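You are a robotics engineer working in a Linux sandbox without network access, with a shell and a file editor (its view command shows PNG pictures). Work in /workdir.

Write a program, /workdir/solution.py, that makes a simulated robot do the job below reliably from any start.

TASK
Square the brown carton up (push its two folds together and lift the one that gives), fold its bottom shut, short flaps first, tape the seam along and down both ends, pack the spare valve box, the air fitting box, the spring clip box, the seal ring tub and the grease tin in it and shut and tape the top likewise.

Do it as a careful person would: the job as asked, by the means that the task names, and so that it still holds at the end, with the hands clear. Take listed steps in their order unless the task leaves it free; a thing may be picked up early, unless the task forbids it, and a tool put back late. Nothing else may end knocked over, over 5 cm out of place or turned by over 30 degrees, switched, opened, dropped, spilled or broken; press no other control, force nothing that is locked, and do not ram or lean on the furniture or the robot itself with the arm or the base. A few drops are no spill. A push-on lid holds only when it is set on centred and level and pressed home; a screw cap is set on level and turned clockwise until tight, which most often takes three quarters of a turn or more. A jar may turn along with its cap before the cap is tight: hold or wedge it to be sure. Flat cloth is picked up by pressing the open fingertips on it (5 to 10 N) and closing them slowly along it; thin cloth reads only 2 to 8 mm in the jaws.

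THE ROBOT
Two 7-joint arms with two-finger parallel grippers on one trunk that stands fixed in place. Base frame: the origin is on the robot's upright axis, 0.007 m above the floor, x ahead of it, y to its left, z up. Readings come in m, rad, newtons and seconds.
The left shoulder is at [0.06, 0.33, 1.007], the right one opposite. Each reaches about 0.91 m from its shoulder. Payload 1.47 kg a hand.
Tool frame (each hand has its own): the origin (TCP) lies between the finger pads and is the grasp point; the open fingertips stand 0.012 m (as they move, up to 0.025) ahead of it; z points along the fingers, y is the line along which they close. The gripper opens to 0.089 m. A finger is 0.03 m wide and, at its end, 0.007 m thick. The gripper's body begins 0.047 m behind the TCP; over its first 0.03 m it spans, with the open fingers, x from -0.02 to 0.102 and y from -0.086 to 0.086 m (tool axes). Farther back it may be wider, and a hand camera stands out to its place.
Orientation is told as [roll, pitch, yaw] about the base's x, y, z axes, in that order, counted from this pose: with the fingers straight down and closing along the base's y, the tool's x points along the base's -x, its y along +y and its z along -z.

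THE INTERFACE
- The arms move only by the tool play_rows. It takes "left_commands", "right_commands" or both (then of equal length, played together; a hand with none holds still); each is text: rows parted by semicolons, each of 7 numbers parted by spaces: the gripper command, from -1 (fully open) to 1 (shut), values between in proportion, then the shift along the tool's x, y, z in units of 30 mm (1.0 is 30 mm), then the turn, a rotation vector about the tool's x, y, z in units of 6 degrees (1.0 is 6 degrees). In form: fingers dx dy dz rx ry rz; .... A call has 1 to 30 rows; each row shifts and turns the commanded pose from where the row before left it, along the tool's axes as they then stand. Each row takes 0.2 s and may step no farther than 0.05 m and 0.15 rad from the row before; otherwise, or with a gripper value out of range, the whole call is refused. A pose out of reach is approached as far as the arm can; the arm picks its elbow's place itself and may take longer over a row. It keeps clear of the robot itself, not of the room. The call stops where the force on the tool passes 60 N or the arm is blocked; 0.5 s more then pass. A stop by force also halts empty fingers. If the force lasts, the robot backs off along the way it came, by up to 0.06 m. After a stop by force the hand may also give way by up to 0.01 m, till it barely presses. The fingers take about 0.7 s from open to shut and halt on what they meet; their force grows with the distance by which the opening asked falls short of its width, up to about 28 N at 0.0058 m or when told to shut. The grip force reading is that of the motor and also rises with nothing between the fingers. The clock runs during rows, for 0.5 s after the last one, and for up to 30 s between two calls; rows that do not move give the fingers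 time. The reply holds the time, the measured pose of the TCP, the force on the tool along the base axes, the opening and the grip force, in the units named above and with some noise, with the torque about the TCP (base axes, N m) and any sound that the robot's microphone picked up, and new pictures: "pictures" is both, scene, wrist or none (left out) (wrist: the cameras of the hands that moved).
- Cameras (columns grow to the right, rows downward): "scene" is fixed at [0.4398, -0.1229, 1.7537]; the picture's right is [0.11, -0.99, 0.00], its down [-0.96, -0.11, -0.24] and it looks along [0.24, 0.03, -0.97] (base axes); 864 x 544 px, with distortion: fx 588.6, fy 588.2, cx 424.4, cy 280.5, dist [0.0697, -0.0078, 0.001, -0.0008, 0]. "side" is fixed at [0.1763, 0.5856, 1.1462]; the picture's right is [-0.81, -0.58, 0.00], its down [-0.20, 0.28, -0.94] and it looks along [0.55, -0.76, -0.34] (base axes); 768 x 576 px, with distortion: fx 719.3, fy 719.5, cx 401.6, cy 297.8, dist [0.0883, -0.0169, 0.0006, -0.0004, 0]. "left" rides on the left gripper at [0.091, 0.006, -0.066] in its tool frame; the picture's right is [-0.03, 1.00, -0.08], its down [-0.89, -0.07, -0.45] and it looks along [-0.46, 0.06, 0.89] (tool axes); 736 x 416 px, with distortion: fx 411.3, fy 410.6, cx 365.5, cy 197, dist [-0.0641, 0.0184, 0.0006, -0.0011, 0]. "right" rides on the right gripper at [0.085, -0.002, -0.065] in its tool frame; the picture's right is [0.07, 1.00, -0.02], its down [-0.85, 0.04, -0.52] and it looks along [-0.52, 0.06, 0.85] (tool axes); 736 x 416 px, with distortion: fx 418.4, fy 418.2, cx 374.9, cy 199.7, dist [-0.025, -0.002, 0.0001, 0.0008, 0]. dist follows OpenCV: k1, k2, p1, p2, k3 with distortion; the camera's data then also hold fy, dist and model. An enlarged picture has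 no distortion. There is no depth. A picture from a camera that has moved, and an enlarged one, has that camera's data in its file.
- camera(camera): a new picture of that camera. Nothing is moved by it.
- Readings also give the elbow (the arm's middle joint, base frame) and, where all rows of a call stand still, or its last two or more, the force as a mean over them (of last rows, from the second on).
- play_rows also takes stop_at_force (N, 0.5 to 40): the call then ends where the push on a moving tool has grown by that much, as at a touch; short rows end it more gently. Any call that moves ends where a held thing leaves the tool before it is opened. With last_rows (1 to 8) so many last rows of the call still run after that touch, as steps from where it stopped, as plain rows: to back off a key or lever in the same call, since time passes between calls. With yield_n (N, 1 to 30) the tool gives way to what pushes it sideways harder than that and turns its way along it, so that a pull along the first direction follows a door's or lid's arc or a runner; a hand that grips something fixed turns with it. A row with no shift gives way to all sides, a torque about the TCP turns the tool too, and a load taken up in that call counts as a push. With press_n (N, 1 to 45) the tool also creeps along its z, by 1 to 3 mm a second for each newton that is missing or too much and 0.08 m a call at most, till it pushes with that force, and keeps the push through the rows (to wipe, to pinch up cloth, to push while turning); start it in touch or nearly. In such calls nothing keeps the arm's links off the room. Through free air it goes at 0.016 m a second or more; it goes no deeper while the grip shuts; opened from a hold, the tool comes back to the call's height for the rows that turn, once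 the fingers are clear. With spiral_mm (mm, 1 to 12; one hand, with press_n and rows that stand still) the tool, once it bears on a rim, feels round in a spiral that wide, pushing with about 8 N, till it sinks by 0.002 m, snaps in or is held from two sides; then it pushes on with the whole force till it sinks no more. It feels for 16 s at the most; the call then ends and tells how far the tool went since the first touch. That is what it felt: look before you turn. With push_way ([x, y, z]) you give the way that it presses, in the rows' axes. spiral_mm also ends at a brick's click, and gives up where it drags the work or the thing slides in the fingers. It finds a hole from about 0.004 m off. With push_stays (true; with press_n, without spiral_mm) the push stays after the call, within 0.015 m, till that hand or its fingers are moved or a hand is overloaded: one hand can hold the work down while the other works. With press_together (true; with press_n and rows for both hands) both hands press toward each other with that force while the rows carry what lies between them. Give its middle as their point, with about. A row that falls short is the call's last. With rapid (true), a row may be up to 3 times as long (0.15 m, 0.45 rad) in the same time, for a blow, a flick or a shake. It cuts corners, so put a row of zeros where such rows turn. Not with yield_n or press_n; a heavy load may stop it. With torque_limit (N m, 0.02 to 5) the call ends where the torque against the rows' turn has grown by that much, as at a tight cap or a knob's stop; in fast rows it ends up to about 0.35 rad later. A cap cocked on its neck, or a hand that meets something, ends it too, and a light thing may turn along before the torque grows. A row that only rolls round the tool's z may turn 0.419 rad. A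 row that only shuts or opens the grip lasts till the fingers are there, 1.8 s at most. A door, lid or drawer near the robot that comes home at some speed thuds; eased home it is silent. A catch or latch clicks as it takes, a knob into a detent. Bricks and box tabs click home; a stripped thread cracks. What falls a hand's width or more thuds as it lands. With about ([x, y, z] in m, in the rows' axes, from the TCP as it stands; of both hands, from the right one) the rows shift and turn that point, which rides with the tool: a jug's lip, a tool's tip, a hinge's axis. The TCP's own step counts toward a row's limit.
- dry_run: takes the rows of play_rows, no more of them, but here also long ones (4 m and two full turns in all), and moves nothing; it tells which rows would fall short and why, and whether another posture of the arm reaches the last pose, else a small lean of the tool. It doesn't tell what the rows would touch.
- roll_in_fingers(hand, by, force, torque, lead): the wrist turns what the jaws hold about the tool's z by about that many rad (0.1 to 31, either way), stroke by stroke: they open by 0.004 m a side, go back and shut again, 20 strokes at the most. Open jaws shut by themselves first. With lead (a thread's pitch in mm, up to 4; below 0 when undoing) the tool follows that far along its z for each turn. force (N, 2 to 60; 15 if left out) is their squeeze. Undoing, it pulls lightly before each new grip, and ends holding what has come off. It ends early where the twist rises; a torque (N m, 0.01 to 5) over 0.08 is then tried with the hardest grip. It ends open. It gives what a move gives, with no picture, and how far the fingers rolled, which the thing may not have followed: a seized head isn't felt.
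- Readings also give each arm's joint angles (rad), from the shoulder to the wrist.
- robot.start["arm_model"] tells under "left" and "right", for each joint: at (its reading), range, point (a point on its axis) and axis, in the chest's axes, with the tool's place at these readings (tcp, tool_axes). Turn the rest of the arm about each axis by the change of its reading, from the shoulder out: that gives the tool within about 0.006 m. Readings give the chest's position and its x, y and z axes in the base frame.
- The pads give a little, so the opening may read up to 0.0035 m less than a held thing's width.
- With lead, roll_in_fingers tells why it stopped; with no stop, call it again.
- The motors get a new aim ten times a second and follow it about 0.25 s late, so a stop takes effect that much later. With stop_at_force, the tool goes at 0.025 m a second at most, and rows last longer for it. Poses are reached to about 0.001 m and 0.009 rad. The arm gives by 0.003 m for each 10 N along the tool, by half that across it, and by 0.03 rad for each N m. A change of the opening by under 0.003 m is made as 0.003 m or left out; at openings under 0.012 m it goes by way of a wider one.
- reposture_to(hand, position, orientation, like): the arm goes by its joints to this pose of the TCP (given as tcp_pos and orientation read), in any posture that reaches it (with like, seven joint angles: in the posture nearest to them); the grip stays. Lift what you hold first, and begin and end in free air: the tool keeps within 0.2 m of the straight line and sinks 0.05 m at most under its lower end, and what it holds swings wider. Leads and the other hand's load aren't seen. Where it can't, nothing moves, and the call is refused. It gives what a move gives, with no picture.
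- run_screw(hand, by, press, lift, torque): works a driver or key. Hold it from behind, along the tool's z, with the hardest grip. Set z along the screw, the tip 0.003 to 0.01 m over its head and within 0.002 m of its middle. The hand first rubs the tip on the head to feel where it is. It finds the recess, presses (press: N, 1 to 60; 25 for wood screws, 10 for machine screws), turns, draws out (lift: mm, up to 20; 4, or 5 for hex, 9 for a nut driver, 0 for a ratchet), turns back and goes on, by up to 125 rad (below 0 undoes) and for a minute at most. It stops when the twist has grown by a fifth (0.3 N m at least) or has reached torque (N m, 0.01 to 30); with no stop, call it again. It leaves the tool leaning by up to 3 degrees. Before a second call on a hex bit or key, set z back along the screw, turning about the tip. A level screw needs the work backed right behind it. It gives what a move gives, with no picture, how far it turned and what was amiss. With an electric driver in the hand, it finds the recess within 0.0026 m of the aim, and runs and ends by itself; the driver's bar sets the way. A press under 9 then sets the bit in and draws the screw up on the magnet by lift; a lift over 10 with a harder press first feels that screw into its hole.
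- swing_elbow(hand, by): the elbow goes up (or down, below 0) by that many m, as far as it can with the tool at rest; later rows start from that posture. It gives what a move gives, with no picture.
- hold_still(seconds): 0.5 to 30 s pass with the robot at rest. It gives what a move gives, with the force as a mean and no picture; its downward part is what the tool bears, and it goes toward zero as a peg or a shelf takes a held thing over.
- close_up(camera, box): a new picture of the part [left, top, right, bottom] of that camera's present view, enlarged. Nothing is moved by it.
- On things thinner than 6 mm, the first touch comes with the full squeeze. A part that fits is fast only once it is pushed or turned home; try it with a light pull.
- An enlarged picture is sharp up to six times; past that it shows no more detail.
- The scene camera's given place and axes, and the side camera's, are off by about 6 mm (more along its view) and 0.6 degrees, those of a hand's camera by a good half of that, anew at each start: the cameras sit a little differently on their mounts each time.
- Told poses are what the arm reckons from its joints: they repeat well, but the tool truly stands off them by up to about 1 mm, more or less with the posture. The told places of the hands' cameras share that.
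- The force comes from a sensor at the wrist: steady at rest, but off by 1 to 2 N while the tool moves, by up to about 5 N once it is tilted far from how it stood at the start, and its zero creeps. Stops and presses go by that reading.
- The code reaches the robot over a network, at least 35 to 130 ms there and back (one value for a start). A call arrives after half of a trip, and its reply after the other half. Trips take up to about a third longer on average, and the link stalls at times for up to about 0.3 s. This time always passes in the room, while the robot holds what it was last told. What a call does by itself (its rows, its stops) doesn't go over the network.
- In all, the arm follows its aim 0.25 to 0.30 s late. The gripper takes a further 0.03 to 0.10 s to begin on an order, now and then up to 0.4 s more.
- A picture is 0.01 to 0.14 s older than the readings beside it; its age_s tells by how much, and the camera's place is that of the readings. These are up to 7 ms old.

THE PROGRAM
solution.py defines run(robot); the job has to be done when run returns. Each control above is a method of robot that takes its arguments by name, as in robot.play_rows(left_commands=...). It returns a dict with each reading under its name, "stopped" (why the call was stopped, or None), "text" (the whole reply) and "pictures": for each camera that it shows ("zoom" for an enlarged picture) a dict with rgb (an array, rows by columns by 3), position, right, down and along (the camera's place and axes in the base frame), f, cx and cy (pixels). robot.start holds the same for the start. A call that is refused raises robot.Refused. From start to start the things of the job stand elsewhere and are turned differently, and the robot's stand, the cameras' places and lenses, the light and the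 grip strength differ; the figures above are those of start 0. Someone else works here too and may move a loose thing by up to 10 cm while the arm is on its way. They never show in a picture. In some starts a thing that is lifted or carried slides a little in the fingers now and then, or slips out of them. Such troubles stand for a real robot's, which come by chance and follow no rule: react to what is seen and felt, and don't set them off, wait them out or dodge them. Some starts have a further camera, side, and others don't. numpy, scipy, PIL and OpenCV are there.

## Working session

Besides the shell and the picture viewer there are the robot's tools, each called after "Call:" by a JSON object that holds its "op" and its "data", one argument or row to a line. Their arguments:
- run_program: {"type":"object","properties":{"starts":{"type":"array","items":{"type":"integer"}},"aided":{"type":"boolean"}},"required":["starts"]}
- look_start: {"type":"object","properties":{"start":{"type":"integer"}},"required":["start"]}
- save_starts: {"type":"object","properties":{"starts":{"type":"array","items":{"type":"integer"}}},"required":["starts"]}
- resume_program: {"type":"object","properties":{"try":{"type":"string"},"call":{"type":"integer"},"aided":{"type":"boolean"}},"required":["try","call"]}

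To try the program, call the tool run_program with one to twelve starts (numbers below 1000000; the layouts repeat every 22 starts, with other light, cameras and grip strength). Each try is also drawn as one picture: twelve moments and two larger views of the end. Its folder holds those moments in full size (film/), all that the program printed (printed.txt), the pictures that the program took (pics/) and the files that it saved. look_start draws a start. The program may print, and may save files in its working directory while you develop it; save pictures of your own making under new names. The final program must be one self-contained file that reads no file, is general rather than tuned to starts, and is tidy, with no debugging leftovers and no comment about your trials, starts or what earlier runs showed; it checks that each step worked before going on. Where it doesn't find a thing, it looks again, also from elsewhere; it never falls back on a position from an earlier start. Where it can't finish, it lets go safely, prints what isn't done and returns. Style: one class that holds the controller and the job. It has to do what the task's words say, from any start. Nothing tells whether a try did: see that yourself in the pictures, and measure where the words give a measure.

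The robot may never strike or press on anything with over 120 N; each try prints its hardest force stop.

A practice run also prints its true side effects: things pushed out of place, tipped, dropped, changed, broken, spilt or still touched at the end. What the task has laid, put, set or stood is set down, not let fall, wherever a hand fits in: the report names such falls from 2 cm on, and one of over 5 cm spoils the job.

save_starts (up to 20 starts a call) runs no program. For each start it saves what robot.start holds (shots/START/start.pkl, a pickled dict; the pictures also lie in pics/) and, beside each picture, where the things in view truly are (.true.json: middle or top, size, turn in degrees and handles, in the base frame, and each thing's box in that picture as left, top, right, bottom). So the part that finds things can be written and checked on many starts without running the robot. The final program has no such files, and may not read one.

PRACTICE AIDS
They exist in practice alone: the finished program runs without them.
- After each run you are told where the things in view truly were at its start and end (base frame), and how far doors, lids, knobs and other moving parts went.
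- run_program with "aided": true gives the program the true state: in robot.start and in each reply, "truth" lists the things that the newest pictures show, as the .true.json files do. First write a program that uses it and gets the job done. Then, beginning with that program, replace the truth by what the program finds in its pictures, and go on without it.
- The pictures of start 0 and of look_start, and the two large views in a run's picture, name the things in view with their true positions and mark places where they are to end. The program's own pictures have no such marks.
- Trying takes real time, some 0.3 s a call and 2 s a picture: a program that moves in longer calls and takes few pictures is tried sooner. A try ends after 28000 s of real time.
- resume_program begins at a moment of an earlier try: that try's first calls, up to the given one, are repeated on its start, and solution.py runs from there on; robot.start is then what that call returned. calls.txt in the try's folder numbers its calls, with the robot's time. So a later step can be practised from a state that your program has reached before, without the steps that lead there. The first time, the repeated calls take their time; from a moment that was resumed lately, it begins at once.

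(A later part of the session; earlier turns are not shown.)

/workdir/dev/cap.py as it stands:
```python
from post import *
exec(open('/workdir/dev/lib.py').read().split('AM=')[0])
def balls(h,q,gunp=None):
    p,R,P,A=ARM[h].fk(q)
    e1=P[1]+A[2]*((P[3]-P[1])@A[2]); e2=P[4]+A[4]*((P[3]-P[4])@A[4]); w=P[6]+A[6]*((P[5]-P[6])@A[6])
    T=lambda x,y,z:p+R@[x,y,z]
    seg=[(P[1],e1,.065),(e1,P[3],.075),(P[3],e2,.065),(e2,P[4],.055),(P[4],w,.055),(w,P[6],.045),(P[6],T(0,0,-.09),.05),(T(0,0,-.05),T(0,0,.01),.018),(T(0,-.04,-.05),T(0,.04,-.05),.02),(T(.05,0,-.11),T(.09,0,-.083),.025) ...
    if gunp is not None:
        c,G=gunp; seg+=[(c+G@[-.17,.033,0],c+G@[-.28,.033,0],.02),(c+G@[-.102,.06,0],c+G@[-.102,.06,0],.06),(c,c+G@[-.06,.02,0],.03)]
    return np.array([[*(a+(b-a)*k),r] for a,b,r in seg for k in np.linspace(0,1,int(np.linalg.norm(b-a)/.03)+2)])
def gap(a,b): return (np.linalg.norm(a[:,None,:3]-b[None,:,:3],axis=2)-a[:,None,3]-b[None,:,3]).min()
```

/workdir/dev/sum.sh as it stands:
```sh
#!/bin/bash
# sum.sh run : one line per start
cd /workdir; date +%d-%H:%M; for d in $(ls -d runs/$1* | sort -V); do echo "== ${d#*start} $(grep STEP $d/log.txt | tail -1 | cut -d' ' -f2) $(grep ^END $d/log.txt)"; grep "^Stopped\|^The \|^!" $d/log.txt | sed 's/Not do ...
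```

Call:
{"op": "run_program", "data": {
  "starts": [152,153,154,155,156,157,158,159,160,161,162,163]
}}

```text
start 152: the program ran to its end; ended at 898 s after 487 calls; force stops 0; side effects: none; picture: runs/060_start152/film.png
truly, at the start (base frame, m): brown carton middle [0.661, -0.097, 0.752], turned -77.0 degrees; spare valve box middle [0.495, 0.186, 0.768], turned 83.0 degrees; brown carton inside top [0.618, -0.107, 0.839], turned -77.0 degrees; air fitting box middle [0.606, 0.253, 0.766], turned 95.0 degrees; spring clip box middle [0.829, 0.031, 0.764], turned -156.0 degrees; seal ring tub middle [0.801, 0.139, 0.771], turned 74.0 degrees; grease tin middle [0.59, 0.105, 0.767], turned 146.0 degrees; brown carton front bottom flap middle [0.57, -0.118, 0.752], turned to -0.0 degrees (shut 90.0, open 0.0); brown carton back bottom flap middle [0.609, -0.283, 0.762], turned to 0.0 degrees (shut 90.0, open 0.0); brown carton left bottom flap middle [0.565, -0.083, 0.759], turned to 0.0 degrees (shut 90.0, open 0.0); brown carton right bottom flap middle [0.621, -0.317, 0.755], turned to -0.0 degrees (shut 90.0, open 0.0); brown carton back wall middle [0.7, -0.262, 0.762], turned to 178.0 degrees (shut 90.0, open 0.0); brown carton left wall middle [0.653, -0.062, 0.759], turned to 2.0 degrees (shut 90.0, open 0.0); brown carton right wall middle [0.708, -0.296, 0.755], turned to 2.0 degrees (shut 90.0, open 0.0); brown carton left top flap middle [0.74, -0.042, 0.759], turned to 0.0 degrees (shut 90.0, open 0.0); brown carton front top flap middle [0.752, -0.075, 0.752], turned to -0.0 degrees (shut 90.0, open 0.0)
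truly, at the end (base frame, m): brown carton middle [0.669, -0.009, 0.802], turned -30.0 degrees; grease tin middle [0.57, -0.038, 0.774], turned 106.0 degrees
truly, parts that move: brown carton front bottom flap turns from 90 (shut) to 0 (open) degrees: -0 at the start, -1.3 to 90.3 on the way, 90 at the end; brown carton back bottom flap turns from 90 (shut) to 0 (open) degrees: 0 at the start, 0 to 90.3 on the way, 90 at the end; brown carton left bottom flap turns from 90 (shut) to 0 (open) degrees: 0 at the start, 0 to 98.8 on the way, 89.7 at the end; brown carton right bottom flap turns from 90 (shut) to 0 (open) degrees: -0 at the start, -0 to 97.6 on the way, 89.7 at the end; brown carton back wall turns from 90 (shut) to 0 (open) degrees: 178 at the start, 45.6 to 178 on the way, 90.9 at the end; brown carton left wall turns from 90 (shut) to 0 (open) degrees: 2 at the start, 2 to 134.4 on the way, 89.1 at the end; brown carton right wall turns from 90 (shut) to 0 (open) degrees: 2 at the start, 2 to 134.4 on the way, 89.1 at the end; brown carton left top flap turns from 90 (shut) to 0 (open) degrees: 0 at the start, 0 to 99.6 on the way, 90 at the end

start 153: the program ran to its end; ended at 909 s after 478 calls; force stops 0; side effects: none; picture: runs/060_start153/film.png
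truly, at the start (base frame, m): brown carton middle [0.648, -0.149, 0.768], turned -73.0 degrees; spare valve box middle [0.603, 0.223, 0.784], turned -33.0 degrees; brown carton inside top [0.606, -0.161, 0.855], turned -73.0 degrees; air fitting box middle [0.606, 0.087, 0.782], turned -83.0 degrees; spring clip box middle [0.729, 0.058, 0.78], turned 135.0 degrees; seal ring tub middle [0.723, 0.228, 0.787], turned 143.0 degrees; grease tin middle [0.773, 0.165, 0.783], turned -178.0 degrees; brown carton left bottom flap middle [0.552, -0.141, 0.775], turned to 0.0 degrees (shut 90.0, open 0.0); brown carton front bottom flap middle [0.558, -0.176, 0.768], turned to 0.0 degrees (shut 90.0, open 0.0); brown carton left wall middle [0.638, -0.115, 0.775], turned to 2.0 degrees (shut 90.0, open 0.0)
truly, at the end (base frame, m): brown carton middle [0.665, -0.014, 0.819], turned -30.0 degrees
truly, parts that move: brown carton left bottom flap turns from 90 (shut) to 0 (open) degrees: 0 at the start, 0 to 98.2 on the way, 89.7 at the end; brown carton front bottom flap turns from 90 (shut) to 0 (open) degrees: 0 at the start, -0.7 to 90.3 on the way, 90 at the end; brown carton left wall turns from 90 (shut) to 0 (open) degrees: 2 at the start, 2 to 109.2 on the way, 89.1 at the end; brown carton right bottom flap turns from 90 (shut) to 0 (open) degrees: -0 at the start, -0 to 95.5 on the way, 89.7 at the end; brown carton back bottom flap turns from 90 (shut) to 0 (open) degrees: 0 at the start, 0 to 90.3 on the way, 90 at the end; brown carton right wall turns from 90 (shut) to 0 (open) degrees: 2 at the start, 2 to 134.4 on the way, 89.1 at the end; brown carton back wall turns from 90 (shut) to 0 (open) degrees: 178 at the start, 45.6 to 178 on the way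, 90.9 at the end; brown carton right top flap turns from 90 (shut) to 0 (open) degrees: -0 at the start, -0 to 95.5 on the way, 90 at the end

start 154: the program ran to its end; ended at 886 s after 477 calls; force stops 0; side effects: none; picture: runs/060_start154/film.png
truly, at the start (base frame, m): brown carton middle [0.663, -0.14, 0.755], turned -93.0 degrees; spare valve box middle [0.867, 0.066, 0.772], turned 9.0 degrees; brown carton inside top [0.618, -0.138, 0.841], turned -93.0 degrees; air fitting box middle [0.684, 0.23, 0.77], turned -161.0 degrees; spring clip box middle [0.73, 0.094, 0.768], turned 33.0 degrees; seal ring tub middle [0.617, 0.053, 0.773], turned -44.0 degrees; grease tin middle [0.535, 0.214, 0.769], turned -116.0 degrees; brown carton back bottom flap middle [0.56, -0.305, 0.764], turned to 0.0 degrees (shut 90.0, open 0.0); brown carton front bottom flap middle [0.569, -0.135, 0.755], turned to 0.0 degrees (shut 90.0, open 0.0); brown carton left bottom flap middle [0.575, -0.1, 0.761], turned to 0.0 degrees (shut 90.0, open 0.0); brown carton right bottom flap middle [0.562, -0.34, 0.758], turned to -0.0 degrees (shut 90.0, open 0.0); brown carton back wall middle [0.654, -0.31, 0.764], turned to 178.0 degrees (shut 90.0, open 0.0); brown carton left wall middle [0.664, -0.105, 0.761], turned to 2.0 degrees (shut 90.0, open 0.0); brown carton back top flap middle [0.747, -0.315, 0.764], turned to 0.0 degrees (shut 90.0, open 0.0); brown carton front top flap middle [0.756, -0.145, 0.755], turned to 0.0 degrees (shut 90.0, open 0.0); brown carton left top flap middle [0.754, -0.11, 0.761], turned to 0.0 degrees (shut 90.0, open 0.0)
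truly, at the end (base frame, m): brown carton middle [0.652, -0.01, 0.805], turned -29.0 degrees; spare valve box middle [0.533, -0.114, 0.779], turned -29.0 degrees; brown carton inside top [0.61, -0.086, 0.761], turned -29.0 degrees; air fitting box middle [0.685, -0.092, 0.777], turned -175.0 degrees; spring clip box middle [0.627, -0.165, 0.775], turned -25.0 degrees; seal ring tub middle [0.607, -0.078, 0.777], turned 1.0 degrees; grease tin middle [0.555, -0.042, 0.776], turned -164.0 degrees
truly, parts that move: brown carton back bottom flap turns from 90 (shut) to 0 (open) degrees: 0 at the start, 0 to 90.3 on the way, 90 at the end; brown carton front bottom flap turns from 90 (shut) to 0 (open) degrees: 0 at the start, -0.3 to 90.3 on the way, 90 at the end; brown carton left bottom flap turns from 90 (shut) to 0 (open) degrees: 0 at the start, 0 to 98.1 on the way, 89.7 at the end; brown carton right bottom flap turns from 90 (shut) to 0 (open) degrees: -0 at the start, -0 to 97.5 on the way, 89.7 at the end; brown carton back wall turns from 90 (shut) to 0 (open) degrees: 178 at the start, 45 to 178 on the way, 90.9 at the end; brown carton left wall turns from 90 (shut) to 0 (open) degrees: 2 at the start, 2 to 135 on the way, 89.1 at the end; brown carton back top flap turns from 90 (shut) to 0 (open) degrees: 0 at the start, -0.1 to 90.3 on the way, 90.2 at the end; brown carton front top flap turns from 90 (shut) to 0 (open) degrees: 0 at the start, -0.6 to 90.3 on the way, 90.3 at the end

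start 155: the program ran to its end; ended at 898 s after 483 calls; force stops 0; side effects: none; picture: runs/060_start155/film.png
truly, at the start (base frame, m): brown carton middle [0.677, -0.207, 0.77], turned -86.0 degrees; spare valve box middle [0.874, 0.18, 0.786], turned -32.0 degrees; brown carton inside top [0.632, -0.21, 0.857], turned -86.0 degrees; air fitting box middle [0.596, 0.119, 0.784], turned 115.0 degrees; spring clip box middle [0.73, 0.128, 0.783], turned -167.0 degrees; seal ring tub middle [0.687, 0.294, 0.789], turned 78.0 degrees; grease tin middle [0.593, 0.012, 0.785], turned 86.0 degrees; brown carton front bottom flap middle [0.583, -0.213, 0.77], turned to -0.0 degrees (shut 90.0, open 0.0); brown carton left bottom flap middle [0.585, -0.178, 0.777], turned to 0.0 degrees (shut 90.0, open 0.0); brown carton back bottom flap middle [0.595, -0.382, 0.78], turned to 0.0 degrees (shut 90.0, open 0.0); brown carton right bottom flap middle [0.601, -0.417, 0.773], turned to -0.0 degrees (shut 90.0, open 0.0); brown carton left wall middle [0.674, -0.172, 0.777], turned to 2.0 degrees (shut 90.0, open 0.0); brown carton back wall middle [0.688, -0.376, 0.78], turned to 178.0 degrees (shut 90.0, open 0.0); brown carton right wall middle [0.691, -0.411, 0.773], turned to 2.0 degrees (shut 90.0, open 0.0); brown carton left top flap middle [0.764, -0.165, 0.777], turned to 0.0 degrees (shut 90.0, open 0.0); brown carton front top flap middle [0.77, -0.2, 0.77], turned to -0.0 degrees (shut 90.0, open 0.0)
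truly, at the end (base frame, m): brown carton middle [0.691, 0.038, 0.821], turned -29.0 degrees; spare valve box middle [0.567, -0.066, 0.793], turned -29.0 degrees; brown carton inside top [0.649, -0.038, 0.776], turned -29.0 degrees; air fitting box middle [0.723, -0.043, 0.792], turned -175.0 degrees; spring clip box middle [0.662, -0.114, 0.79], turned 154.0 degrees; seal ring tub middle [0.644, -0.028, 0.793], turned 99.0 degrees; grease tin middle [0.593, 0.012, 0.792], turned 55.0 degrees
truly, parts that move: brown carton front bottom flap turns from 90 (shut) to 0 (open) degrees: -0 at the start, -1.5 to 90.3 on the way, 90 at the end; brown carton left bottom flap turns from 90 (shut) to 0 (open) degrees: 0 at the start, 0 to 101.5 on the way, 89.7 at the end; brown carton back bottom flap turns from 90 (shut) to 0 (open) degrees: 0 at the start, -0.1 to 90.3 on the way, 90 at the end; brown carton right bottom flap turns from 90 (shut) to 0 (open) degrees: -0 at the start, -0 to 94.9 on the way, 89.7 at the end; brown carton left wall turns from 90 (shut) to 0 (open) degrees: 2 at the start, 2 to 108.9 on the way, 88.7 at the end; brown carton back wall turns from 90 (shut) to 0 (open) degrees: 178 at the start, 45 to 178 on the way, 91.3 at the end; brown carton right wall turns from 90 (shut) to 0 (open) degrees: 2 at the start, 2 to 135 on the way, 88.7 at the end; brown carton left top flap turns from 90 (shut) to 0 (open) degrees: 0 at the start, 0 to 98.7 on the way, 90 at the end

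start 156: the program ran to its end; ended at 972 s after 507 calls; force stops 0; side effects: none; picture: runs/060_start156/film.png
truly, at the start (base frame, m): brown carton middle [0.66, -0.237, 0.765], turned -94.0 degrees; spare valve box middle [0.551, 0.01, 0.783], turned -131.0 degrees; brown carton inside top [0.615, -0.234, 0.852], turned -94.0 degrees; air fitting box middle [0.663, -0.015, 0.781], turned -88.0 degrees; spring clip box middle [0.615, 0.2, 0.779], turned 6.0 degrees; seal ring tub middle [0.836, -0.066, 0.783], turned -170.0 degrees; grease tin middle [0.792, 0.031, 0.78], turned 94.0 degrees; brown carton left bottom flap middle [0.573, -0.196, 0.772], turned to 0.0 degrees (shut 90.0, open 0.0); brown carton front bottom flap middle [0.566, -0.23, 0.765], turned to -0.0 degrees (shut 90.0, open 0.0); brown carton back bottom flap middle [0.555, -0.4, 0.775], turned to 0.0 degrees (shut 90.0, open 0.0); brown carton left wall middle [0.662, -0.202, 0.772], turned to 2.0 degrees (shut 90.0, open 0.0); brown carton right bottom flap middle [0.556, -0.435, 0.768], turned to -0.0 degrees (shut 90.0, open 0.0); brown carton back wall middle [0.648, -0.406, 0.775], turned to 178.0 degrees (shut 90.0, open 0.0)
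truly, at the end (base frame, m): brown carton middle [0.654, -0.02, 0.816], turned -30.0 degrees; spare valve box middle [0.53, -0.12, 0.79], turned 150.0 degrees; brown carton inside top [0.612, -0.096, 0.771], turned -30.0 degrees; air fitting box middle [0.685, -0.099, 0.788], turned 5.0 degrees; spring clip box middle [0.625, -0.169, 0.786], turned -26.0 degrees; seal ring tub middle [0.605, -0.084, 0.788], turned -107.0 degrees; grease tin middle [0.557, -0.048, 0.787], turned 54.0 degrees
truly, parts that move: brown carton left bottom flap turns from 90 (shut) to 0 (open) degrees: 0 at the start, 0 to 100.9 on the way, 89.7 at the end; brown carton front bottom flap turns from 90 (shut) to 0 (open) degrees: -0 at the start, -1.5 to 90.3 on the way, 90 at the end; brown carton back bottom flap turns from 90 (shut) to 0 (open) degrees: 0 at the start, -0.1 to 90.3 on the way, 90 at the end; brown carton left wall turns from 90 (shut) to 0 (open) degrees: 2 at the start, 2 to 103.3 on the way, 89.4 at the end; brown carton right bottom flap turns from 90 (shut) to 0 (open) degrees: -0 at the start, -0 to 96.5 on the way, 89.7 at the end; brown carton back wall turns from 90 (shut) to 0 (open) degrees: 178 at the start, 45.1 to 178 on the way, 90.6 at the end; brown carton right wall turns from 90 (shut) to 0 (open) degrees: 2 at the start, 2 to 134.9 on the way, 89.4 at the end; brown carton right top flap turns from 90 (shut) to 0 (open) degrees: -0 at the start, -0 to 96.3 on the way, 90 at the end

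start 157: the program ran to its end; ended at 1432 s after 874 calls; force stops 0; side effects: none; picture: runs/060_start157/film.png
truly, at the start (base frame, m): brown carton middle [0.604, -0.178, 0.767], turned -80.0 degrees; spare valve box middle [0.744, 0.094, 0.784], turned 97.0 degrees; brown carton inside top [0.56, -0.186, 0.854], turned -80.0 degrees; air fitting box middle [0.654, 0.263, 0.782], turned 143.0 degrees; spring clip box middle [0.85, 0.013, 0.78], turned -87.0 degrees; seal ring tub middle [0.711, -0.014, 0.786], turned -29.0 degrees; grease tin middle [0.6, 0.112, 0.781], turned 72.0 degrees; brown carton left bottom flap middle [0.509, -0.16, 0.774], turned to 0.0 degrees (shut 90.0, open 0.0); brown carton front bottom flap middle [0.511, -0.195, 0.767], turned to 0.0 degrees (shut 90.0, open 0.0); brown carton back bottom flap middle [0.542, -0.362, 0.777], turned to 0.0 degrees (shut 90.0, open 0.0); brown carton left wall middle [0.597, -0.144, 0.774], turned to 2.0 degrees (shut 90.0, open 0.0); brown carton right bottom flap middle [0.552, -0.396, 0.77], turned to -0.0 degrees (shut 90.0, open 0.0); brown carton back wall middle [0.634, -0.346, 0.777], turned to 178.0 degrees (shut 90.0, open 0.0); brown carton right wall middle [0.64, -0.38, 0.77], turned to 2.0 degrees (shut 90.0, open 0.0); brown carton left top flap middle [0.686, -0.128, 0.774], turned to 0.0 degrees (shut 90.0, open 0.0); brown carton front top flap middle [0.696, -0.162, 0.767], turned to 0.0 degrees (shut 90.0, open 0.0)
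truly, at the end (base frame, m): brown carton middle [0.604, -0.179, 0.767], turned -80.0 degrees; spare valve box middle [0.716, 0.169, 0.784], turned 166.0 degrees; brown carton inside top [0.56, -0.187, 0.854], turned -80.0 degrees; air fitting box middle [0.654, 0.263, 0.782], turned 143.0 degrees; spring clip box middle [0.86, 0.014, 0.78], turned -86.0 degrees; seal ring tub middle [0.776, 0.273, 0.786], turned -6.0 degrees; grease tin middle [0.67, 0.365, 0.781], turned 98.0 degrees
truly, parts that move: brown carton left bottom flap turns from 90 (shut) to 0 (open) degrees: 0 at the start, 0 to 0 on the way, 0 at the end; brown carton front bottom flap turns from 90 (shut) to 0 (open) degrees: 0 at the start, 0 to 0 on the way, 0 at the end; brown carton back bottom flap turns from 90 (shut) to 0 (open) degrees: 0 at the start, 0 to 0 on the way, 0 at the end; brown carton left wall turns from 90 (shut) to 0 (open) degrees: 2 at the start, 2 to 2 on the way, 2 at the end; brown carton right bottom flap turns from 90 (shut) to 0 (open) degrees: -0 at the start, -0 to -0 on the way, -0 at the end; brown carton back wall turns from 90 (shut) to 0 (open) degrees: 178 at the start, 178 to 178 on the way, 178 at the end; brown carton right wall turns from 90 (shut) to 0 (open) degrees: 2 at the start, 2 to 2 on the way, 2 at the end; brown carton left top flap turns from 90 (shut) to 0 (open) degrees: 0 at the start, 0 to 0 on the way, 0 at the end

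start 158: the program ran to its end; ended at 897 s after 474 calls; force stops 0; side effects: none; picture: runs/060_start158/film.png
truly, at the start (base frame, m): brown carton middle [0.672, -0.179, 0.763], turned -98.0 degrees; spare valve box middle [0.539, 0.059, 0.782], turned 22.0 degrees; brown carton inside top [0.628, -0.173, 0.85], turned -98.0 degrees; air fitting box middle [0.645, 0.209, 0.78], turned 169.0 degrees; spring clip box middle [0.764, 0.231, 0.778], turned 3.0 degrees; seal ring tub middle [0.82, 0.09, 0.78], turned 109.0 degrees; grease tin middle [0.827, 0.014, 0.777], turned -101.0 degrees; brown carton back bottom flap middle [0.555, -0.334, 0.773], turned to 0.0 degrees (shut 90.0, open 0.0); brown carton front bottom flap middle [0.579, -0.166, 0.763], turned to 0.0 degrees (shut 90.0, open 0.0); brown carton right bottom flap middle [0.554, -0.37, 0.766], turned to -0.0 degrees (shut 90.0, open 0.0); brown carton left bottom flap middle [0.588, -0.132, 0.77], turned to 0.0 degrees (shut 90.0, open 0.0); brown carton back wall middle [0.648, -0.348, 0.773], turned to 178.0 degrees (shut 90.0, open 0.0); brown carton left wall middle [0.677, -0.145, 0.77], turned to 2.0 degrees (shut 90.0, open 0.0)
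truly, at the end (base frame, m): brown carton middle [0.655, -0.004, 0.814], turned -26.0 degrees; spare valve box middle [0.537, -0.11, 0.789], turned -26.0 degrees; brown carton inside top [0.617, -0.082, 0.769], turned -26.0 degrees; air fitting box middle [0.69, -0.082, 0.787], turned -173.0 degrees; spring clip box middle [0.635, -0.154, 0.785], turned -24.0 degrees; seal ring tub middle [0.61, -0.07, 0.784], turned 145.0 degrees; grease tin middle [0.557, -0.034, 0.784], turned -123.0 degrees
truly, parts that move: brown carton back bottom flap turns from 90 (shut) to 0 (open) degrees: 0 at the start, 0 to 90.3 on the way, 90 at the end; brown carton front bottom flap turns from 90 (shut) to 0 (open) degrees: 0 at the start, -1.2 to 90.3 on the way, 90 at the end; brown carton right bottom flap turns from 90 (shut) to 0 (open) degrees: -0 at the start, -0 to 95.3 on the way, 89.7 at the end; brown carton left bottom flap turns from 90 (shut) to 0 (open) degrees: 0 at the start, 0 to 97.6 on the way, 89.7 at the end; brown carton back wall turns from 90 (shut) to 0 (open) degrees: 178 at the start, 45 to 178 on the way, 91.2 at the end; brown carton left wall turns from 90 (shut) to 0 (open) degrees: 2 at the start, 2 to 135 on the way, 88.8 at the end; brown carton right wall turns from 90 (shut) to 0 (open) degrees: 2 at the start, 2 to 93.2 on the way, 88.8 at the end; brown carton right top flap turns from 90 (shut) to 0 (open) degrees: -0 at the start, -0 to 95.3 on the way, 90 at the end

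start 159: the program ran to its end; ended at 894 s after 489 calls; force stops 0; side effects: none; picture: runs/060_start159/film.png
truly, at the start (base frame, m): brown carton middle [0.663, -0.175, 0.756], turned -91.0 degrees; spare valve box middle [0.772, 0.034, 0.773], turned -79.0 degrees; brown carton inside top [0.619, -0.174, 0.842], turned -91.0 degrees; air fitting box middle [0.633, 0.183, 0.771], turned 152.0 degrees; spring clip box middle [0.743, 0.247, 0.769], turned 14.0 degrees; seal ring tub middle [0.865, 0.065, 0.774], turned -72.0 degrees; grease tin middle [0.669, 0.041, 0.771], turned 139.0 degrees; brown carton front bottom flap middle [0.569, -0.173, 0.756], turned to 0.0 degrees (shut 90.0, open 0.0); brown carton left bottom flap middle [0.574, -0.138, 0.762], turned to 0.0 degrees (shut 90.0, open 0.0); brown carton back bottom flap middle [0.565, -0.343, 0.765], turned to 0.0 degrees (shut 90.0, open 0.0); brown carton right bottom flap middle [0.568, -0.378, 0.759], turned to -0.0 degrees (shut 90.0, open 0.0); brown carton left wall middle [0.664, -0.14, 0.762], turned to 2.0 degrees (shut 90.0, open 0.0); brown carton back wall middle [0.659, -0.345, 0.765], turned to 178.0 degrees (shut 90.0, open 0.0); brown carton right wall middle [0.658, -0.38, 0.759], turned to 2.0 degrees (shut 90.0, open 0.0)
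truly, at the end (base frame, m): brown carton middle [0.732, 0.028, 0.806], turned -30.0 degrees; grease tin middle [0.631, 0.002, 0.778], turned 109.0 degrees
truly, parts that move: brown carton front bottom flap turns from 90 (shut) to 0 (open) degrees: 0 at the start, -0.4 to 90.3 on the way, 90 at the end; brown carton left bottom flap turns from 90 (shut) to 0 (open) degrees: 0 at the start, 0 to 97.4 on the way, 89.7 at the end; brown carton back bottom flap turns from 90 (shut) to 0 (open) degrees: 0 at the start, 0 to 90.3 on the way, 90 at the end; brown carton right bottom flap turns from 90 (shut) to 0 (open) degrees: -0 at the start, -0 to 95.2 on the way, 89.7 at the end; brown carton left wall turns from 90 (shut) to 0 (open) degrees: 2 at the start, 2 to 103.7 on the way, 88.8 at the end; brown carton back wall turns from 90 (shut) to 0 (open) degrees: 178 at the start, 45.2 to 178 on the way, 91.2 at the end; brown carton right wall turns from 90 (shut) to 0 (open) degrees: 2 at the start, 2 to 134.8 on the way, 88.8 at the end; brown carton right top flap turns from 90 (shut) to 0 (open) degrees: -0 at the start, -0 to 94.8 on the way, 90 at the end

start 160: the program ran to its end; ended at 1003 s after 535 calls; force stops 0; side effects: none; picture: runs/060_start160/film.png
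truly, at the start (base frame, m): brown carton middle [0.625, -0.194, 0.76], turned -90.0 degrees; spare valve box middle [0.842, 0.072, 0.777], turned 94.0 degrees; brown carton inside top [0.58, -0.194, 0.846], turned -90.0 degrees; air fitting box middle [0.707, 0.04, 0.775], turned -87.0 degrees; spring clip box middle [0.549, 0.004, 0.773], turned -69.0 degrees; seal ring tub middle [0.748, 0.195, 0.777], turned -81.0 degrees; grease tin middle [0.588, 0.253, 0.774], turned -77.0 degrees; brown carton left bottom flap middle [0.535, -0.16, 0.767], turned to 0.0 degrees (shut 90.0, open 0.0); brown carton front bottom flap middle [0.531, -0.195, 0.76], turned to 0.0 degrees (shut 90.0, open 0.0); brown carton back bottom flap middle [0.532, -0.365, 0.769], turned to 0.0 degrees (shut 90.0, open 0.0); brown carton left wall middle [0.625, -0.159, 0.767], turned to 2.0 degrees (shut 90.0, open 0.0); brown carton right bottom flap middle [0.536, -0.4, 0.763], turned to -0.0 degrees (shut 90.0, open 0.0); brown carton back wall middle [0.626, -0.364, 0.769], turned to 178.0 degrees (shut 90.0, open 0.0); brown carton right wall middle [0.626, -0.399, 0.763], turned to 2.0 degrees (shut 90.0, open 0.0); brown carton left top flap middle [0.715, -0.158, 0.767], turned to 0.0 degrees (shut 90.0, open 0.0); brown carton front top flap middle [0.719, -0.193, 0.76], turned to 0.0 degrees (shut 90.0, open 0.0)
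truly, at the end (base frame, m): brown carton middle [0.662, -0.023, 0.81], turned -30.0 degrees; spare valve box middle [0.537, -0.122, 0.785], turned 150.0 degrees; brown carton inside top [0.618, -0.098, 0.766], turned -30.0 degrees; air fitting box middle [0.692, -0.102, 0.782], turned 4.0 degrees; spring clip box middle [0.629, -0.17, 0.78], turned -27.0 degrees; seal ring tub middle [0.612, -0.087, 0.78], turned -54.0 degrees; grease tin middle [0.561, -0.047, 0.781], turned -132.0 degrees
truly, parts that move: brown carton left bottom flap turns from 90 (shut) to 0 (open) degrees: 0 at the start, 0 to 99.1 on the way, 89.7 at the end; brown carton front bottom flap turns from 90 (shut) to 0 (open) degrees: 0 at the start, -1.5 to 90.3 on the way, 90 at the end; brown carton back bottom flap turns from 90 (shut) to 0 (open) degrees: 0 at the start, 0 to 90.3 on the way, 90 at the end; brown carton left wall turns from 90 (shut) to 0 (open) degrees: 2 at the start, 2 to 109.1 on the way, 89.3 at the end; brown carton right bottom flap turns from 90 (shut) to 0 (open) degrees: -0 at the start, -0 to 96.3 on the way, 89.7 at the end; brown carton back wall turns from 90 (shut) to 0 (open) degrees: 178 at the start, 45 to 178 on the way, 90.7 at the end; brown carton right wall turns from 90 (shut) to 0 (open) degrees: 2 at the start, 2 to 135 on the way, 89.3 at the end; brown carton left top flap turns from 90 (shut) to 0 (open) degrees: 0 at the start, 0 to 98.2 on the way, 90 at the end

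start 161: the program ran to its end; ended at 896 s after 477 calls; force stops 0; side effects: none; picture: runs/060_start161/film.png
truly, at the start (base frame, m): brown carton middle [0.712, -0.241, 0.765], turned -97.0 degrees; spare valve box middle [0.673, -0.025, 0.782], turned -178.0 degrees; brown carton inside top [0.668, -0.236, 0.852], turned -97.0 degrees; air fitting box middle [0.713, 0.207, 0.78], turned -108.0 degrees; spring clip box middle [0.542, 0.076, 0.778], turned 14.0 degrees; seal ring tub middle [0.535, -0.073, 0.784], turned -45.0 degrees; grease tin middle [0.806, 0.129, 0.78], turned -159.0 degrees; brown carton back bottom flap middle [0.598, -0.399, 0.775], turned to 0.0 degrees (shut 90.0, open 0.0); brown carton right bottom flap middle [0.598, -0.434, 0.768], turned to -0.0 degrees (shut 90.0, open 0.0); brown carton front bottom flap middle [0.619, -0.23, 0.765], turned to 0.0 degrees (shut 90.0, open 0.0); brown carton left bottom flap middle [0.627, -0.196, 0.772], turned to 0.0 degrees (shut 90.0, open 0.0); brown carton back wall middle [0.691, -0.41, 0.775], turned to 178.0 degrees (shut 90.0, open 0.0); brown carton right wall middle [0.687, -0.445, 0.768], turned to 2.0 degrees (shut 90.0, open 0.0)
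truly, at the end (base frame, m): brown carton middle [0.663, -0.019, 0.816], turned -29.0 degrees; spare valve box middle [0.54, -0.121, 0.789], turned 151.0 degrees; brown carton inside top [0.621, -0.094, 0.771], turned -29.0 degrees; air fitting box middle [0.695, -0.1, 0.787], turned -175.0 degrees; spring clip box middle [0.633, -0.172, 0.785], turned -26.0 degrees; seal ring tub middle [0.617, -0.086, 0.787], turned 12.0 degrees; grease tin middle [0.566, -0.047, 0.787], turned 152.0 degrees
truly, parts that move: brown carton back bottom flap turns from 90 (shut) to 0 (open) degrees: 0 at the start, 0 to 90.3 on the way, 90 at the end; brown carton right bottom flap turns from 90 (shut) to 0 (open) degrees: -0 at the start, -0.1 to 96 on the way, 89.7 at the end; brown carton front bottom flap turns from 90 (shut) to 0 (open) degrees: 0 at the start, -1 to 90.3 on the way, 90 at the end; brown carton left bottom flap turns from 90 (shut) to 0 (open) degrees: 0 at the start, 0 to 100.4 on the way, 89.7 at the end; brown carton back wall turns from 90 (shut) to 0 (open) degrees: 178 at the start, 45 to 178 on the way, 91 at the end; brown carton right wall turns from 90 (shut) to 0 (open) degrees: 2 at the start, 2 to 135 on the way, 89 at the end; brown carton back top flap turns from 90 (shut) to 0 (open) degrees: 0 at the start, -0.2 to 90.3 on the way, 90.2 at the end; brown carton right top flap turns from 90 (shut) to 0 (open) degrees: -0 at the start, -0 to 95.9 on the way, 90 at the end

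start 162: the program ran to its end; ended at 1061 s after 566 calls; force stops 0; side effects: none; picture: runs/060_start162/film.png
truly, at the start (base frame, m): brown carton middle [0.677, -0.167, 0.768], turned -82.0 degrees; spare valve box middle [0.66, 0.074, 0.787], turned -39.0 degrees; brown carton inside top [0.633, -0.174, 0.855], turned -82.0 degrees; air fitting box middle [0.767, 0.262, 0.785], turned 75.0 degrees; spring clip box middle [0.629, 0.217, 0.783], turned 43.0 degrees; seal ring tub middle [0.82, 0.101, 0.786], turned 9.0 degrees; grease tin middle [0.565, -0.004, 0.783], turned -80.0 degrees; brown carton back bottom flap middle [0.61, -0.349, 0.778], turned to 0.0 degrees (shut 90.0, open 0.0); brown carton right bottom flap middle [0.619, -0.383, 0.771], turned to -0.0 degrees (shut 90.0, open 0.0); brown carton front bottom flap middle [0.585, -0.181, 0.768], turned to 0.0 degrees (shut 90.0, open 0.0); brown carton back wall middle [0.702, -0.335, 0.778], turned to 178.0 degrees (shut 90.0, open 0.0); brown carton left bottom flap middle [0.583, -0.146, 0.775], turned to 0.0 degrees (shut 90.0, open 0.0); brown carton left wall middle [0.672, -0.132, 0.775], turned to 2.0 degrees (shut 90.0, open 0.0); brown carton back top flap middle [0.795, -0.321, 0.778], turned to 0.0 degrees (shut 90.0, open 0.0); brown carton front top flap middle [0.77, -0.153, 0.768], turned to 0.0 degrees (shut 90.0, open 0.0); red tape gun middle [0.766, -0.551, 0.796], turned 56.0 degrees
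truly, at the end (base frame, m): brown carton middle [0.665, -0.003, 0.819], turned -29.0 degrees
truly, parts that move: brown carton back bottom flap turns from 90 (shut) to 0 (open) degrees: 0 at the start, 0 to 90.3 on the way, 90 at the end; brown carton right bottom flap turns from 90 (shut) to 0 (open) degrees: -0 at the start, -0 to 96.8 on the way, 89.7 at the end; brown carton front bottom flap turns from 90 (shut) to 0 (open) degrees: 0 at the start, -0.2 to 90.3 on the way, 90 at the end; brown carton back wall turns from 90 (shut) to 0 (open) degrees: 178 at the start, 45 to 178 on the way, 91.1 at the end; brown carton left bottom flap turns from 90 (shut) to 0 (open) degrees: 0 at the start, 0 to 97 on the way, 89.7 at the end; brown carton left wall turns from 90 (shut) to 0 (open) degrees: 2 at the start, 2 to 135 on the way, 88.9 at the end; brown carton back top flap turns from 90 (shut) to 0 (open) degrees: 0 at the start, -0.2 to 90.3 on the way, 90.2 at the end; brown carton front top flap turns from 90 (shut) to 0 (open) degrees: 0 at the start, -0.4 to 90.3 on the way, 90.3 at the end

start 163: the program ran to its end; ended at 944 s after 517 calls; force stops 0; side effects: none; picture: runs/060_start163/film.png
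truly, at the start (base frame, m): brown carton middle [0.674, -0.221, 0.768], turned -98.0 degrees; spare valve box middle [0.889, -0.028, 0.783], turned 75.0 degrees; brown carton inside top [0.63, -0.215, 0.854], turned -98.0 degrees; air fitting box middle [0.573, -0.027, 0.782], turned 158.0 degrees; spring clip box middle [0.624, 0.13, 0.78], turned 127.0 degrees; seal ring tub middle [0.728, 0.167, 0.787], turned 5.0 degrees; grease tin middle [0.842, 0.061, 0.781], turned 71.0 degrees; brown carton back bottom flap middle [0.558, -0.376, 0.777], turned to 0.0 degrees (shut 90.0, open 0.0); brown carton back wall middle [0.651, -0.389, 0.777], turned to 178.0 degrees (shut 90.0, open 0.0); brown carton right bottom flap middle [0.557, -0.412, 0.771], turned to -0.0 degrees (shut 90.0, open 0.0); brown carton front bottom flap middle [0.581, -0.208, 0.768], turned to 0.0 degrees (shut 90.0, open 0.0); brown carton left bottom flap middle [0.59, -0.174, 0.774], turned to 0.0 degrees (shut 90.0, open 0.0); brown carton left wall middle [0.679, -0.186, 0.774], turned to 2.0 degrees (shut 90.0, open 0.0); brown carton back top flap middle [0.744, -0.402, 0.777], turned to 0.0 degrees (shut 90.0, open 0.0); brown carton front top flap middle [0.767, -0.234, 0.768], turned to 0.0 degrees (shut 90.0, open 0.0); brown carton left top flap middle [0.768, -0.198, 0.774], turned to 0.0 degrees (shut 90.0, open 0.0)
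truly, at the end (base frame, m): brown carton middle [0.685, 0.015, 0.818], turned -30.0 degrees; spare valve box middle [0.559, -0.087, 0.791], turned 150.0 degrees; brown carton inside top [0.642, -0.06, 0.774], turned -30.0 degrees; air fitting box middle [0.713, -0.065, 0.789], turned -176.0 degrees; spring clip box middle [0.651, -0.138, 0.787], turned 153.0 degrees; seal ring tub middle [0.637, -0.049, 0.791], turned 36.0 degrees; grease tin middle [0.584, -0.01, 0.788], turned 27.0 degrees
truly, parts that move: brown carton back bottom flap turns from 90 (shut) to 0 (open) degrees: 0 at the start, 0 to 90.3 on the way, 90 at the end; brown carton back wall turns from 90 (shut) to 0 (open) degrees: 178 at the start, 45 to 178 on the way, 91.3 at the end; brown carton right bottom flap turns from 90 (shut) to 0 (open) degrees: -0 at the start, -0 to 95.5 on the way, 89.7 at the end; brown carton front bottom flap turns from 90 (shut) to 0 (open) degrees: 0 at the start, -0.6 to 90.3 on the way, 90 at the end; brown carton left bottom flap turns from 90 (shut) to 0 (open) degrees: 0 at the start, 0 to 98.8 on the way, 89.7 at the end; brown carton left wall turns from 90 (shut) to 0 (open) degrees: 2 at the start, 2 to 135 on the way, 88.7 at the end; brown carton back top flap turns from 90 (shut) to 0 (open) degrees: 0 at the start, -0.1 to 90.3 on the way, 90.2 at the end; brown carton front top flap turns from 90 (shut) to 0 (open) degrees: 0 at the start, -0.4 to 90.3 on the way, 90.3 at the end
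```

```bash
cd /workdir && dev/sum.sh 060; grep -l "leant\|passed its" runs/060*/trace.txt; grep -h "tape False" runs/060*/log.txt; grep -n "drag" runs/060_start157/trace.txt | head -24 | cut -c1-150; grep "table" runs/060_start157/log.txt
```

```text
04-22:14
== 152 9 END 487 t 898
! 372 what the left hand held has slipped out put_in:1663<pack_item:1633<pack:1619
== 153 9 END 478 t 908
! 354 what the left hand held has slipped out pick:1043<put_aside:1012<<genexpr>:988
== 154 9 END 477 t 886
! 68 what the left hand held has slipped out pick:1043<put_aside:1012<<genexpr>:988
== 155 9 END 483 t 898
== 156 9 END 507 t 972
! 51 the fingers do not get round the spare valve box pick:1041<put_aside:1012<<genexpr>:988
== 157 1 
! 79 the fingers do not get round the spare valve box pick:1041<put_aside:1012<<genexpr>:988
! 240 the items could not be put aside make_room:983
! 398 the items could not be put aside make_room:983
! 556 the items could not be put aside make_room:983
! 714 the items could not be put aside make_room:983
! 872 the items could not be put aside make_room:983
Stopped: the items could not be put aside. 
== 158 9 END 474 t 897
== 159 9 END 489 t 894
! 304 what the left hand held has slipped out pick:1043<pack_item:1632<pack:1619
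! 376 what the left hand held has slipped out pick:1043<pack_item:1632<pack:1619
== 160 9 END 535 t 1003
== 161 9 END 477 t 896
== 162 9 END 566 t 1061
! 66 what the left hand held has slipped out pick:1043<put_aside:1012<<genexpr>:988
! 218 what the right hand held has slipped out travel:503<lay_strip:1557<tape_seam:1599
== 163 9 END 517 t 944
! 82 an item was not felt between the fingers grip:1059<pick:1042<put_aside:1012
runs/060_start155/trace.txt
runs/060_start159/trace.txt
  244 tape False [0.87 0.00 0.01]
101:101 153 fingers:491<drag:539<pull:1026 l p[764 48 877] F[-0.4 1.5 -0.5] o20.0/0 q[0.4 0.7 0.0 1.6 -0.0 -0.0 0.0] 
102:102 155 travel:503<drag:540<pull:1026 l p[843 16 900] F[-0.4 1.6 -0.7] o20.0/0 q[0.4 1.0 0.0 1.0 -0.0 0.3 0.0] 
103:103 156 drag:541<pull:1026<rearrange:993 l p[844 15 869] F[-0.5 1.7 -0.2] o20.0/0 q[0.4 1.1 0.0 1.0 -0.0 0.2 0.0] 
104:104 159 drag:542<pull:1026<rearrange:993 l p[844 15 822] F[-0.3 1.5 0.4] o20.0/0 q[0.4 1.2 0.0 1.0 -0.0 0.2 0.0]  TOUCH
105:105 160 drag:545<pull:1026<rearrange:993 l p[845 15 822] F[-0.1 0.9 3.9] o20.0/0 q[0.4 1.2 0.0 1.0 -0.0 0.2 0.0] 
106:106 163 drag:546<pull:1026<rearrange:993 l p[701 55 816] F[-0.3 1.3 -0.4] o20.0/0 q[0.5 0.7 -0.1 1.9 -0.0 -0.3 0.1] 
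107:107 164 drag:547<pull:1026<rearrange:993 l p[700 56 915] F[-0.2 1.8 -0.4] o20.0/0 q[0.5 0.5 -0.1 1.9 -0.0 -0.1 0.0] 
114:114 174 fingers:491<drag:539<pull:1026 l p[765 47 876] F[-0.1 1.9 -0.8] o20.3/0 q[0.4 0.7 0.0 1.6 -0.0 -0.0 0.0] 
115:115 177 travel:503<drag:540<pull:1026 l p[844 15 899] F[-0.1 1.6 -0.9] o20.3/0 q[0.4 1.0 0.0 1.0 -0.0 0.3 0.0] 
116:116 178 drag:541<pull:1026<rearrange:993 l p[843 15 870] F[-0.6 1.6 -0.7] o20.3/0 q[0.4 1.1 0.0 1.0 -0.0 0.2 0.0] 
117:117 181 drag:542<pull:1026<rearrange:993 l p[843 15 822] F[-0.3 1.7 0.1] o20.0/0 q[0.4 1.2 0.0 1.0 -0.0 0.2 0.0]  TOUCH
118:118 182 drag:545<pull:1026<rearrange:993 l p[843 15 822] F[-2.7 2.5 4.4] o20.0/0 q[0.4 1.2 0.0 1.0 -0.0 0.2 0.0] 
119:119 185 drag:546<pull:1026<rearrange:993 l p[699 55 817] F[0.1 1.8 -0.9] o20.3/0 q[0.5 0.7 -0.0 1.9 0.0 -0.3 0.0] 
120:120 186 drag:547<pull:1026<rearrange:993 l p[700 56 916] F[-0.2 1.6 -0.6] o20.3/0 q[0.5 0.5 -0.1 1.9 0.0 -0.1 0.0] 
127:127 196 fingers:491<drag:539<pull:1026 l p[765 47 877] F[-0.3 1.5 -0.6] o20.0/0 q[0.4 0.7 0.0 1.6 -0.0 -0.0 0.0] 
128:128 198 travel:503<drag:540<pull:1026 l p[844 16 898] F[-0.7 1.7 -0.6] o20.0/0 q[0.4 1.0 0.0 1.0 -0.0 0.3 0.0] 
129:129 199 drag:541<pull:1026<rearrange:993 l p[844 15 870] F[-0.1 1.7 -0.5] o20.0/0 q[0.4 1.1 0.0 1.0 -0.0 0.2 0.0] 
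130:130 202 drag:542<pull:1026<rearrange:993 l p[844 16 822] F[-0.3 1.5 0.6] o20.0/0 q[0.4 1.2 0.0 1.0 -0.0 0.2 0.0]  TOUCH
131:131 203 drag:545<pull:1026<rearrange:993 l p[844 15 822] F[-2.6 2.5 4.8] o20.0/0 q[0.4 1.2 0.0 1.0 -0.0 0.2 0.0] 
132:132 206 drag:546<pull:1026<rearrange:993 l p[699 55 816] F[-0.6 1.5 -0.6] o20.0/0 q[0.5 0.7 -0.1 1.9 -0.0 -0.3 0.1] 
133:133 207 drag:547<pull:1026<rearrange:993 l p[700 56 916] F[-0.9 1.6 -0.9] o20.0/0 q[0.5 0.5 -0.1 1.9 -0.0 -0.1 0.1] 
140:140 218 fingers:491<drag:539<pull:1026 l p[766 47 877] F[-0.3 1.2 -0.5] o20.3/0 q[0.4 0.7 0.0 1.6 -0.0 -0.0 0.0] 
141:141 220 travel:503<drag:540<pull:1026 l p[844 15 898] F[-0.5 1.6 -0.6] o20.3/0 q[0.4 1.0 0.0 1.0 -0.0 0.3 0.0] 
142:142 221 drag:541<pull:1026<rearrange:993 l p[845 15 871] F[-0.4 1.3 -0.3] o20.3/0 q[0.4 1.1 0.0 1.0 -0.0 0.3 0.0] 
  46 table 0.7650 [ 0.6489 -0.05    0.765 ] [(-2, 0.518), (-92, -0.453)]
```

```bash
cd /workdir; grep -h "leant\|passed its" runs/060*/trace.txt | cut -c1-330; cat dev/mall.sh; sed -n 1,200p dev/mock2.py | cut -c1-220 | head -70
```

```text
463 857 lay_strip:1585<tape_seam:1599 l p[665 146 992] F[0.8 0.1 -1.4] o0.0/21 q[-2.5 -0.6 2.3 1.4 1.0 1.5 1.3] r p[448 38 1140] F[-1.6 0.0 -5.3] o22.1/28 q[-0.8 0.4 2.1 2.1 1.6 -0.8 0.7] the left forearm leant on something, up to 10 N
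363 668 set_down:1066<put_in:1667<pack_item:1633 l p[746 -57 801] F[-0.1 -1.1 -1.2] o49.6/7 q[0.7 1.1 -0.2 1.0 -0.2 0.6 0.9] the left wrist leant on something, up to 16 N
364 669 fingers:491<set_down:1070<put_in:1667 l p[745 -57 800] F[-0.4 -1.0 -0.3] o57.1/0 q[0.7 1.1 -0.2 1.0 -0.2 0.6 0.9] the left wrist leant on something, up to 17 N
365 670 put_in:1672<pack_item:1633<pack:1619 l p[742 -55 835] F[-0.3 -1.3 -1.3] o57.1/0 q[0.7 1.0 -0.2 1.1 -0.2 0.7 0.8] the left wrist leant on something, up to 13 N
#!/bin/bash
# mall.sh nsteps [from to]
cd /workdir; export OMP_NUM_THREADS=1; a=${2:-0}; b=${3:-21}; (python3 dev/mock2.py $1 $(seq $a 2 $b) > /tmp/m1 2>&1 & python3 dev/mock2.py $1 $(seq $((a+1)) 2 $b) > /tmp/m2 2>&1; wait); cat /tmp/m1 /tmp/m2 | cut -c1-190
"""kinematic dry run of the whole job on saved layouts: mock2.py starts..."""
import sys,time,glob,os,traceback; sys.path.insert(0,'/workdir/dev')
from mock import Mock,load,np
from cap import balls,gap
exec(''.join(open(f).read() for f in sorted(glob.glob('/workdir/src/[a-d]_*.py'))))
# front edge x at y=0, slope deg, left edge y at x=.6
E={0:(.495,2,.47),1:(.52,5,.47),2:(.485,-4,.40),3:(.49,0,.42),4:(.495,0,.44),5:(.545,-2,.42),6:(.485,3,.45),7:(.48,5,.36),8:(.475,3,.5),9:(.51,-4,.38),10:(.50,7,.45),11:(.495,-5,.30),12:(.48,5,.46),13:(.485,-6,.35),14:(.
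class M(Mock):
    worst=(9,); marg=(9,)
    def check(s):
        w='<'.join('%s:%d'%(f.name,f.lineno) for f in traceback.extract_stack()[::-1] if f.name not in('check','play_rows','reposture_to','call','move','shift','move_pairs','reposture','travel'))[:50]
        s.worst=min(s.worst,(round(gap(balls('left',s.q['left']),balls('right',s.q['right'])),3),w)); s.marg=min(s.marg,*[(round(s.A[h].margin(s.q[h]),2),h,w) for h in s.q])
    def play_rows(s,**k):
        r=super().play_rows(**k); s.check()
        if 'reach' in r['text']: print('   ',r['text'])
        return r
    def reposture_to(s,**k): r=super().reposture_to(**k); s.t+=3; s.check(); return r
class P(CartonPacker):
    def picture(s,c,**k): return None
    def calibrate(s,h):
        if h=='left': s.survey(None)
    def find_edges(s,p): x,a,y=np.add(E[N%22],np.random.default_rng(N).normal(0,1,3)*[.008,1,.012]*(N>21)); s.edges=[(level(a),x*cos(a)),(level(a-90),level(a-90)@[.6,y,0])]
    def survey(s,p):
        s.table=TH['grease tin']['foot_top_z'][0]
        for n in ITEMS: t=TH[n]; s.items[n]=dict(foot=np.array([*t['centre'][:2],s.table]),heading=t['yaw'],size=tuple(t['size']),round=ITEMS[n]['round'])
        t=TH['brown carton']; s.foot=np.array([*t['centre'][:2],s.table]); s.heading=t['yaw']+180; s.angle=2
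        rg=np.random.default_rng(N)
        for _ in range(99*(N>21)):
            n=rg.choice(list(ITEMS)); it=dict(s.items[n],foot=s.items[n]['foot']+rg.uniform(.05,.1)*level(rg.uniform(0,360))); o=outline_of(it)
            if s.inside_table(o).min()>.01 and min(distance_to(t,o).min() for t in s.others(n)+[s.flat_carton()])>.012: s.items[n]=it; break
        x,y,a={1:(.87,-.55,20),8:(.78,-.53,60),11:(.69,-.72,60),17:(.86,-.5,70),15:(.83,-.53,-20),13:(.7,-.71,-30),2:(.72,-.66,-35),10:(.86,-.5,25)}.get(N%22,(.78,-.57,-20))
        G=turn(Z,a); s.gun=s.gun_home=np.array([x,y,s.table+.054])-G@GUN_HUB,G
    def find_item(s,p,n): return dict(s.items[n],size=np.array(s.items[n]['size']))
    def find_sleeve(s,*p): return s.angle
    def find_carton(s,*a,**k): return 0
    def find_gun(s,p): return s.gun
    def find_gun_in_hand(s,p): return np.array([0,0,0,7.*s.holding['right']])
    def shows_tape(s,*a): return True
    def has_hold(s,h): return True
    def nudge_sleeve(s): super().nudge_sleeve(); s.foot=s.foot+.04*level(s.heading); print('nudge',end=' ')
    def put_gun_back(s): super().put_gun_back(); s.gun=s.place_for_gun()
    def open_sleeve(s):
        a=s.plan_clasp(); super().open_sleeve(); print('clasp',a,end=' ')
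        if a==(0,0): s.angle=29
    def set_creases(s): super().set_creases(); s.angle=85
    def pull(s,n,pt): print('pull',n.split()[1],round(np.linalg.norm(pt-s.items[n]['foot']),2),end=' '); super().pull(n,pt); s.items[n]['foot']=pt
    def park(s,n,p,pi): s.parks+=1; super().park(n,p,pi)
    def pull_gun(s): print('pullgun',end=' '); super().pull_gun(); G=turn(Z,-25)@s.gun[1]; s.gun=s.gun[0]+(s.gun[1]-G)@[-.08,.05,0],G
    def shift(s,h,*a,**k):
        if 'stop_at_force' in k: super().shift(h,a[0]*.45); return True
        return super().shift(h,*a,**k)
    def roll_on_wall(s,end,sl,*H): s.move(right=[s.roller_at(end*.126,h,sl) for h in H]); return end*.126
    def force(s,h): s.k+=1; return level(s.heading)*s.k*(3 if h=='left' else -3)
    def hold_seam(s): s.seam_held=True
    def roll_on_seam(s,h,*st):
        for a,sl in st: s.roll((a,h,sl))
        return h
    def grip(s,i): s.holding['left']=True
    def roll(s,*w): super().roll(*w); s.sounds=['snap','rip']; return 9
for N in map(int,sys.argv[2:]):
    m=M(N%22); TH=load(N%22)[1]; s=P(m); s.k=0; s.parks=0; t0=time.time()
    try:
        for name,step,_ in s.steps()[:int(sys.argv[1])]: step()
        for h in HANDS: s.let_go(h)
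        print(N,'ok',end=' ')
    except RuntimeError as e: print(N,'FAIL',name,e,['%s:%d'%(f.name,f.lineno) for f in traceback.extract_tb(e.__traceback__)][1:5],end=' ')
    print('t %.0f cpu %.0f parks'%(m.t,time.time()-t0),s.parks,*m.worst[:2 if m.worst[0]<.005 else 1],*m.marg[:3 if m.marg[0]<.12 else 1])
```

```bash
cd /workdir && for d in runs/04[89]* runs/05[0-2]* runs/060*; do n=$(grep -c "drag:[0-9]*<pull:.*TOUCH" $d/trace.txt); m=$(grep -c "travel:[0-9]*<drag:[0-9]*<pull:" $d/trace.txt); s=${d#*start}; [ $m -gt 0 ] && echo "L$((s%22)) ${d#runs/} pulls $m top $n"; done | sort -V | tr '\n' ';'
```

```text
L0 048_start110 pulls 1 top 1;L0 051_start132 pulls 1 top 1;L0 060_start154 pulls 1 top 1;L2 049_start112 pulls 1 top 0;L2 050_start134 pulls 1 top 0;L2 060_start156 pulls 1 top 0;L3 049_start113 pulls 1 top 1;L3 051_start135 pulls 1 top 1;L3 060_start157 pulls 59 top 59;L6 049_start116 pulls 2 top 0;L6 051_start138 pulls 2 top 0;L6 060_start160 pulls 2 top 0;L8 052_start140 pulls 1 top 0;L8 060_start162 pulls 1 top 0;L9 049_start119 pulls 4 top 3;L9 052_start141 pulls 1 top 1;L9 060_start163 pulls 1 top 1;L11 049_start121 pulls 1 top 0;L11 052_start143 pulls 1 top 0;L14 049_start124 pulls 1 top 0;L14 050_start146 pulls 1 top 0;L17 050_start127 pulls 1 top 0;L17 052_start149 pulls 1 top 0;L20 050_start130 pulls 2 top 0;L20 060_start152 pulls 2 top 0;
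```

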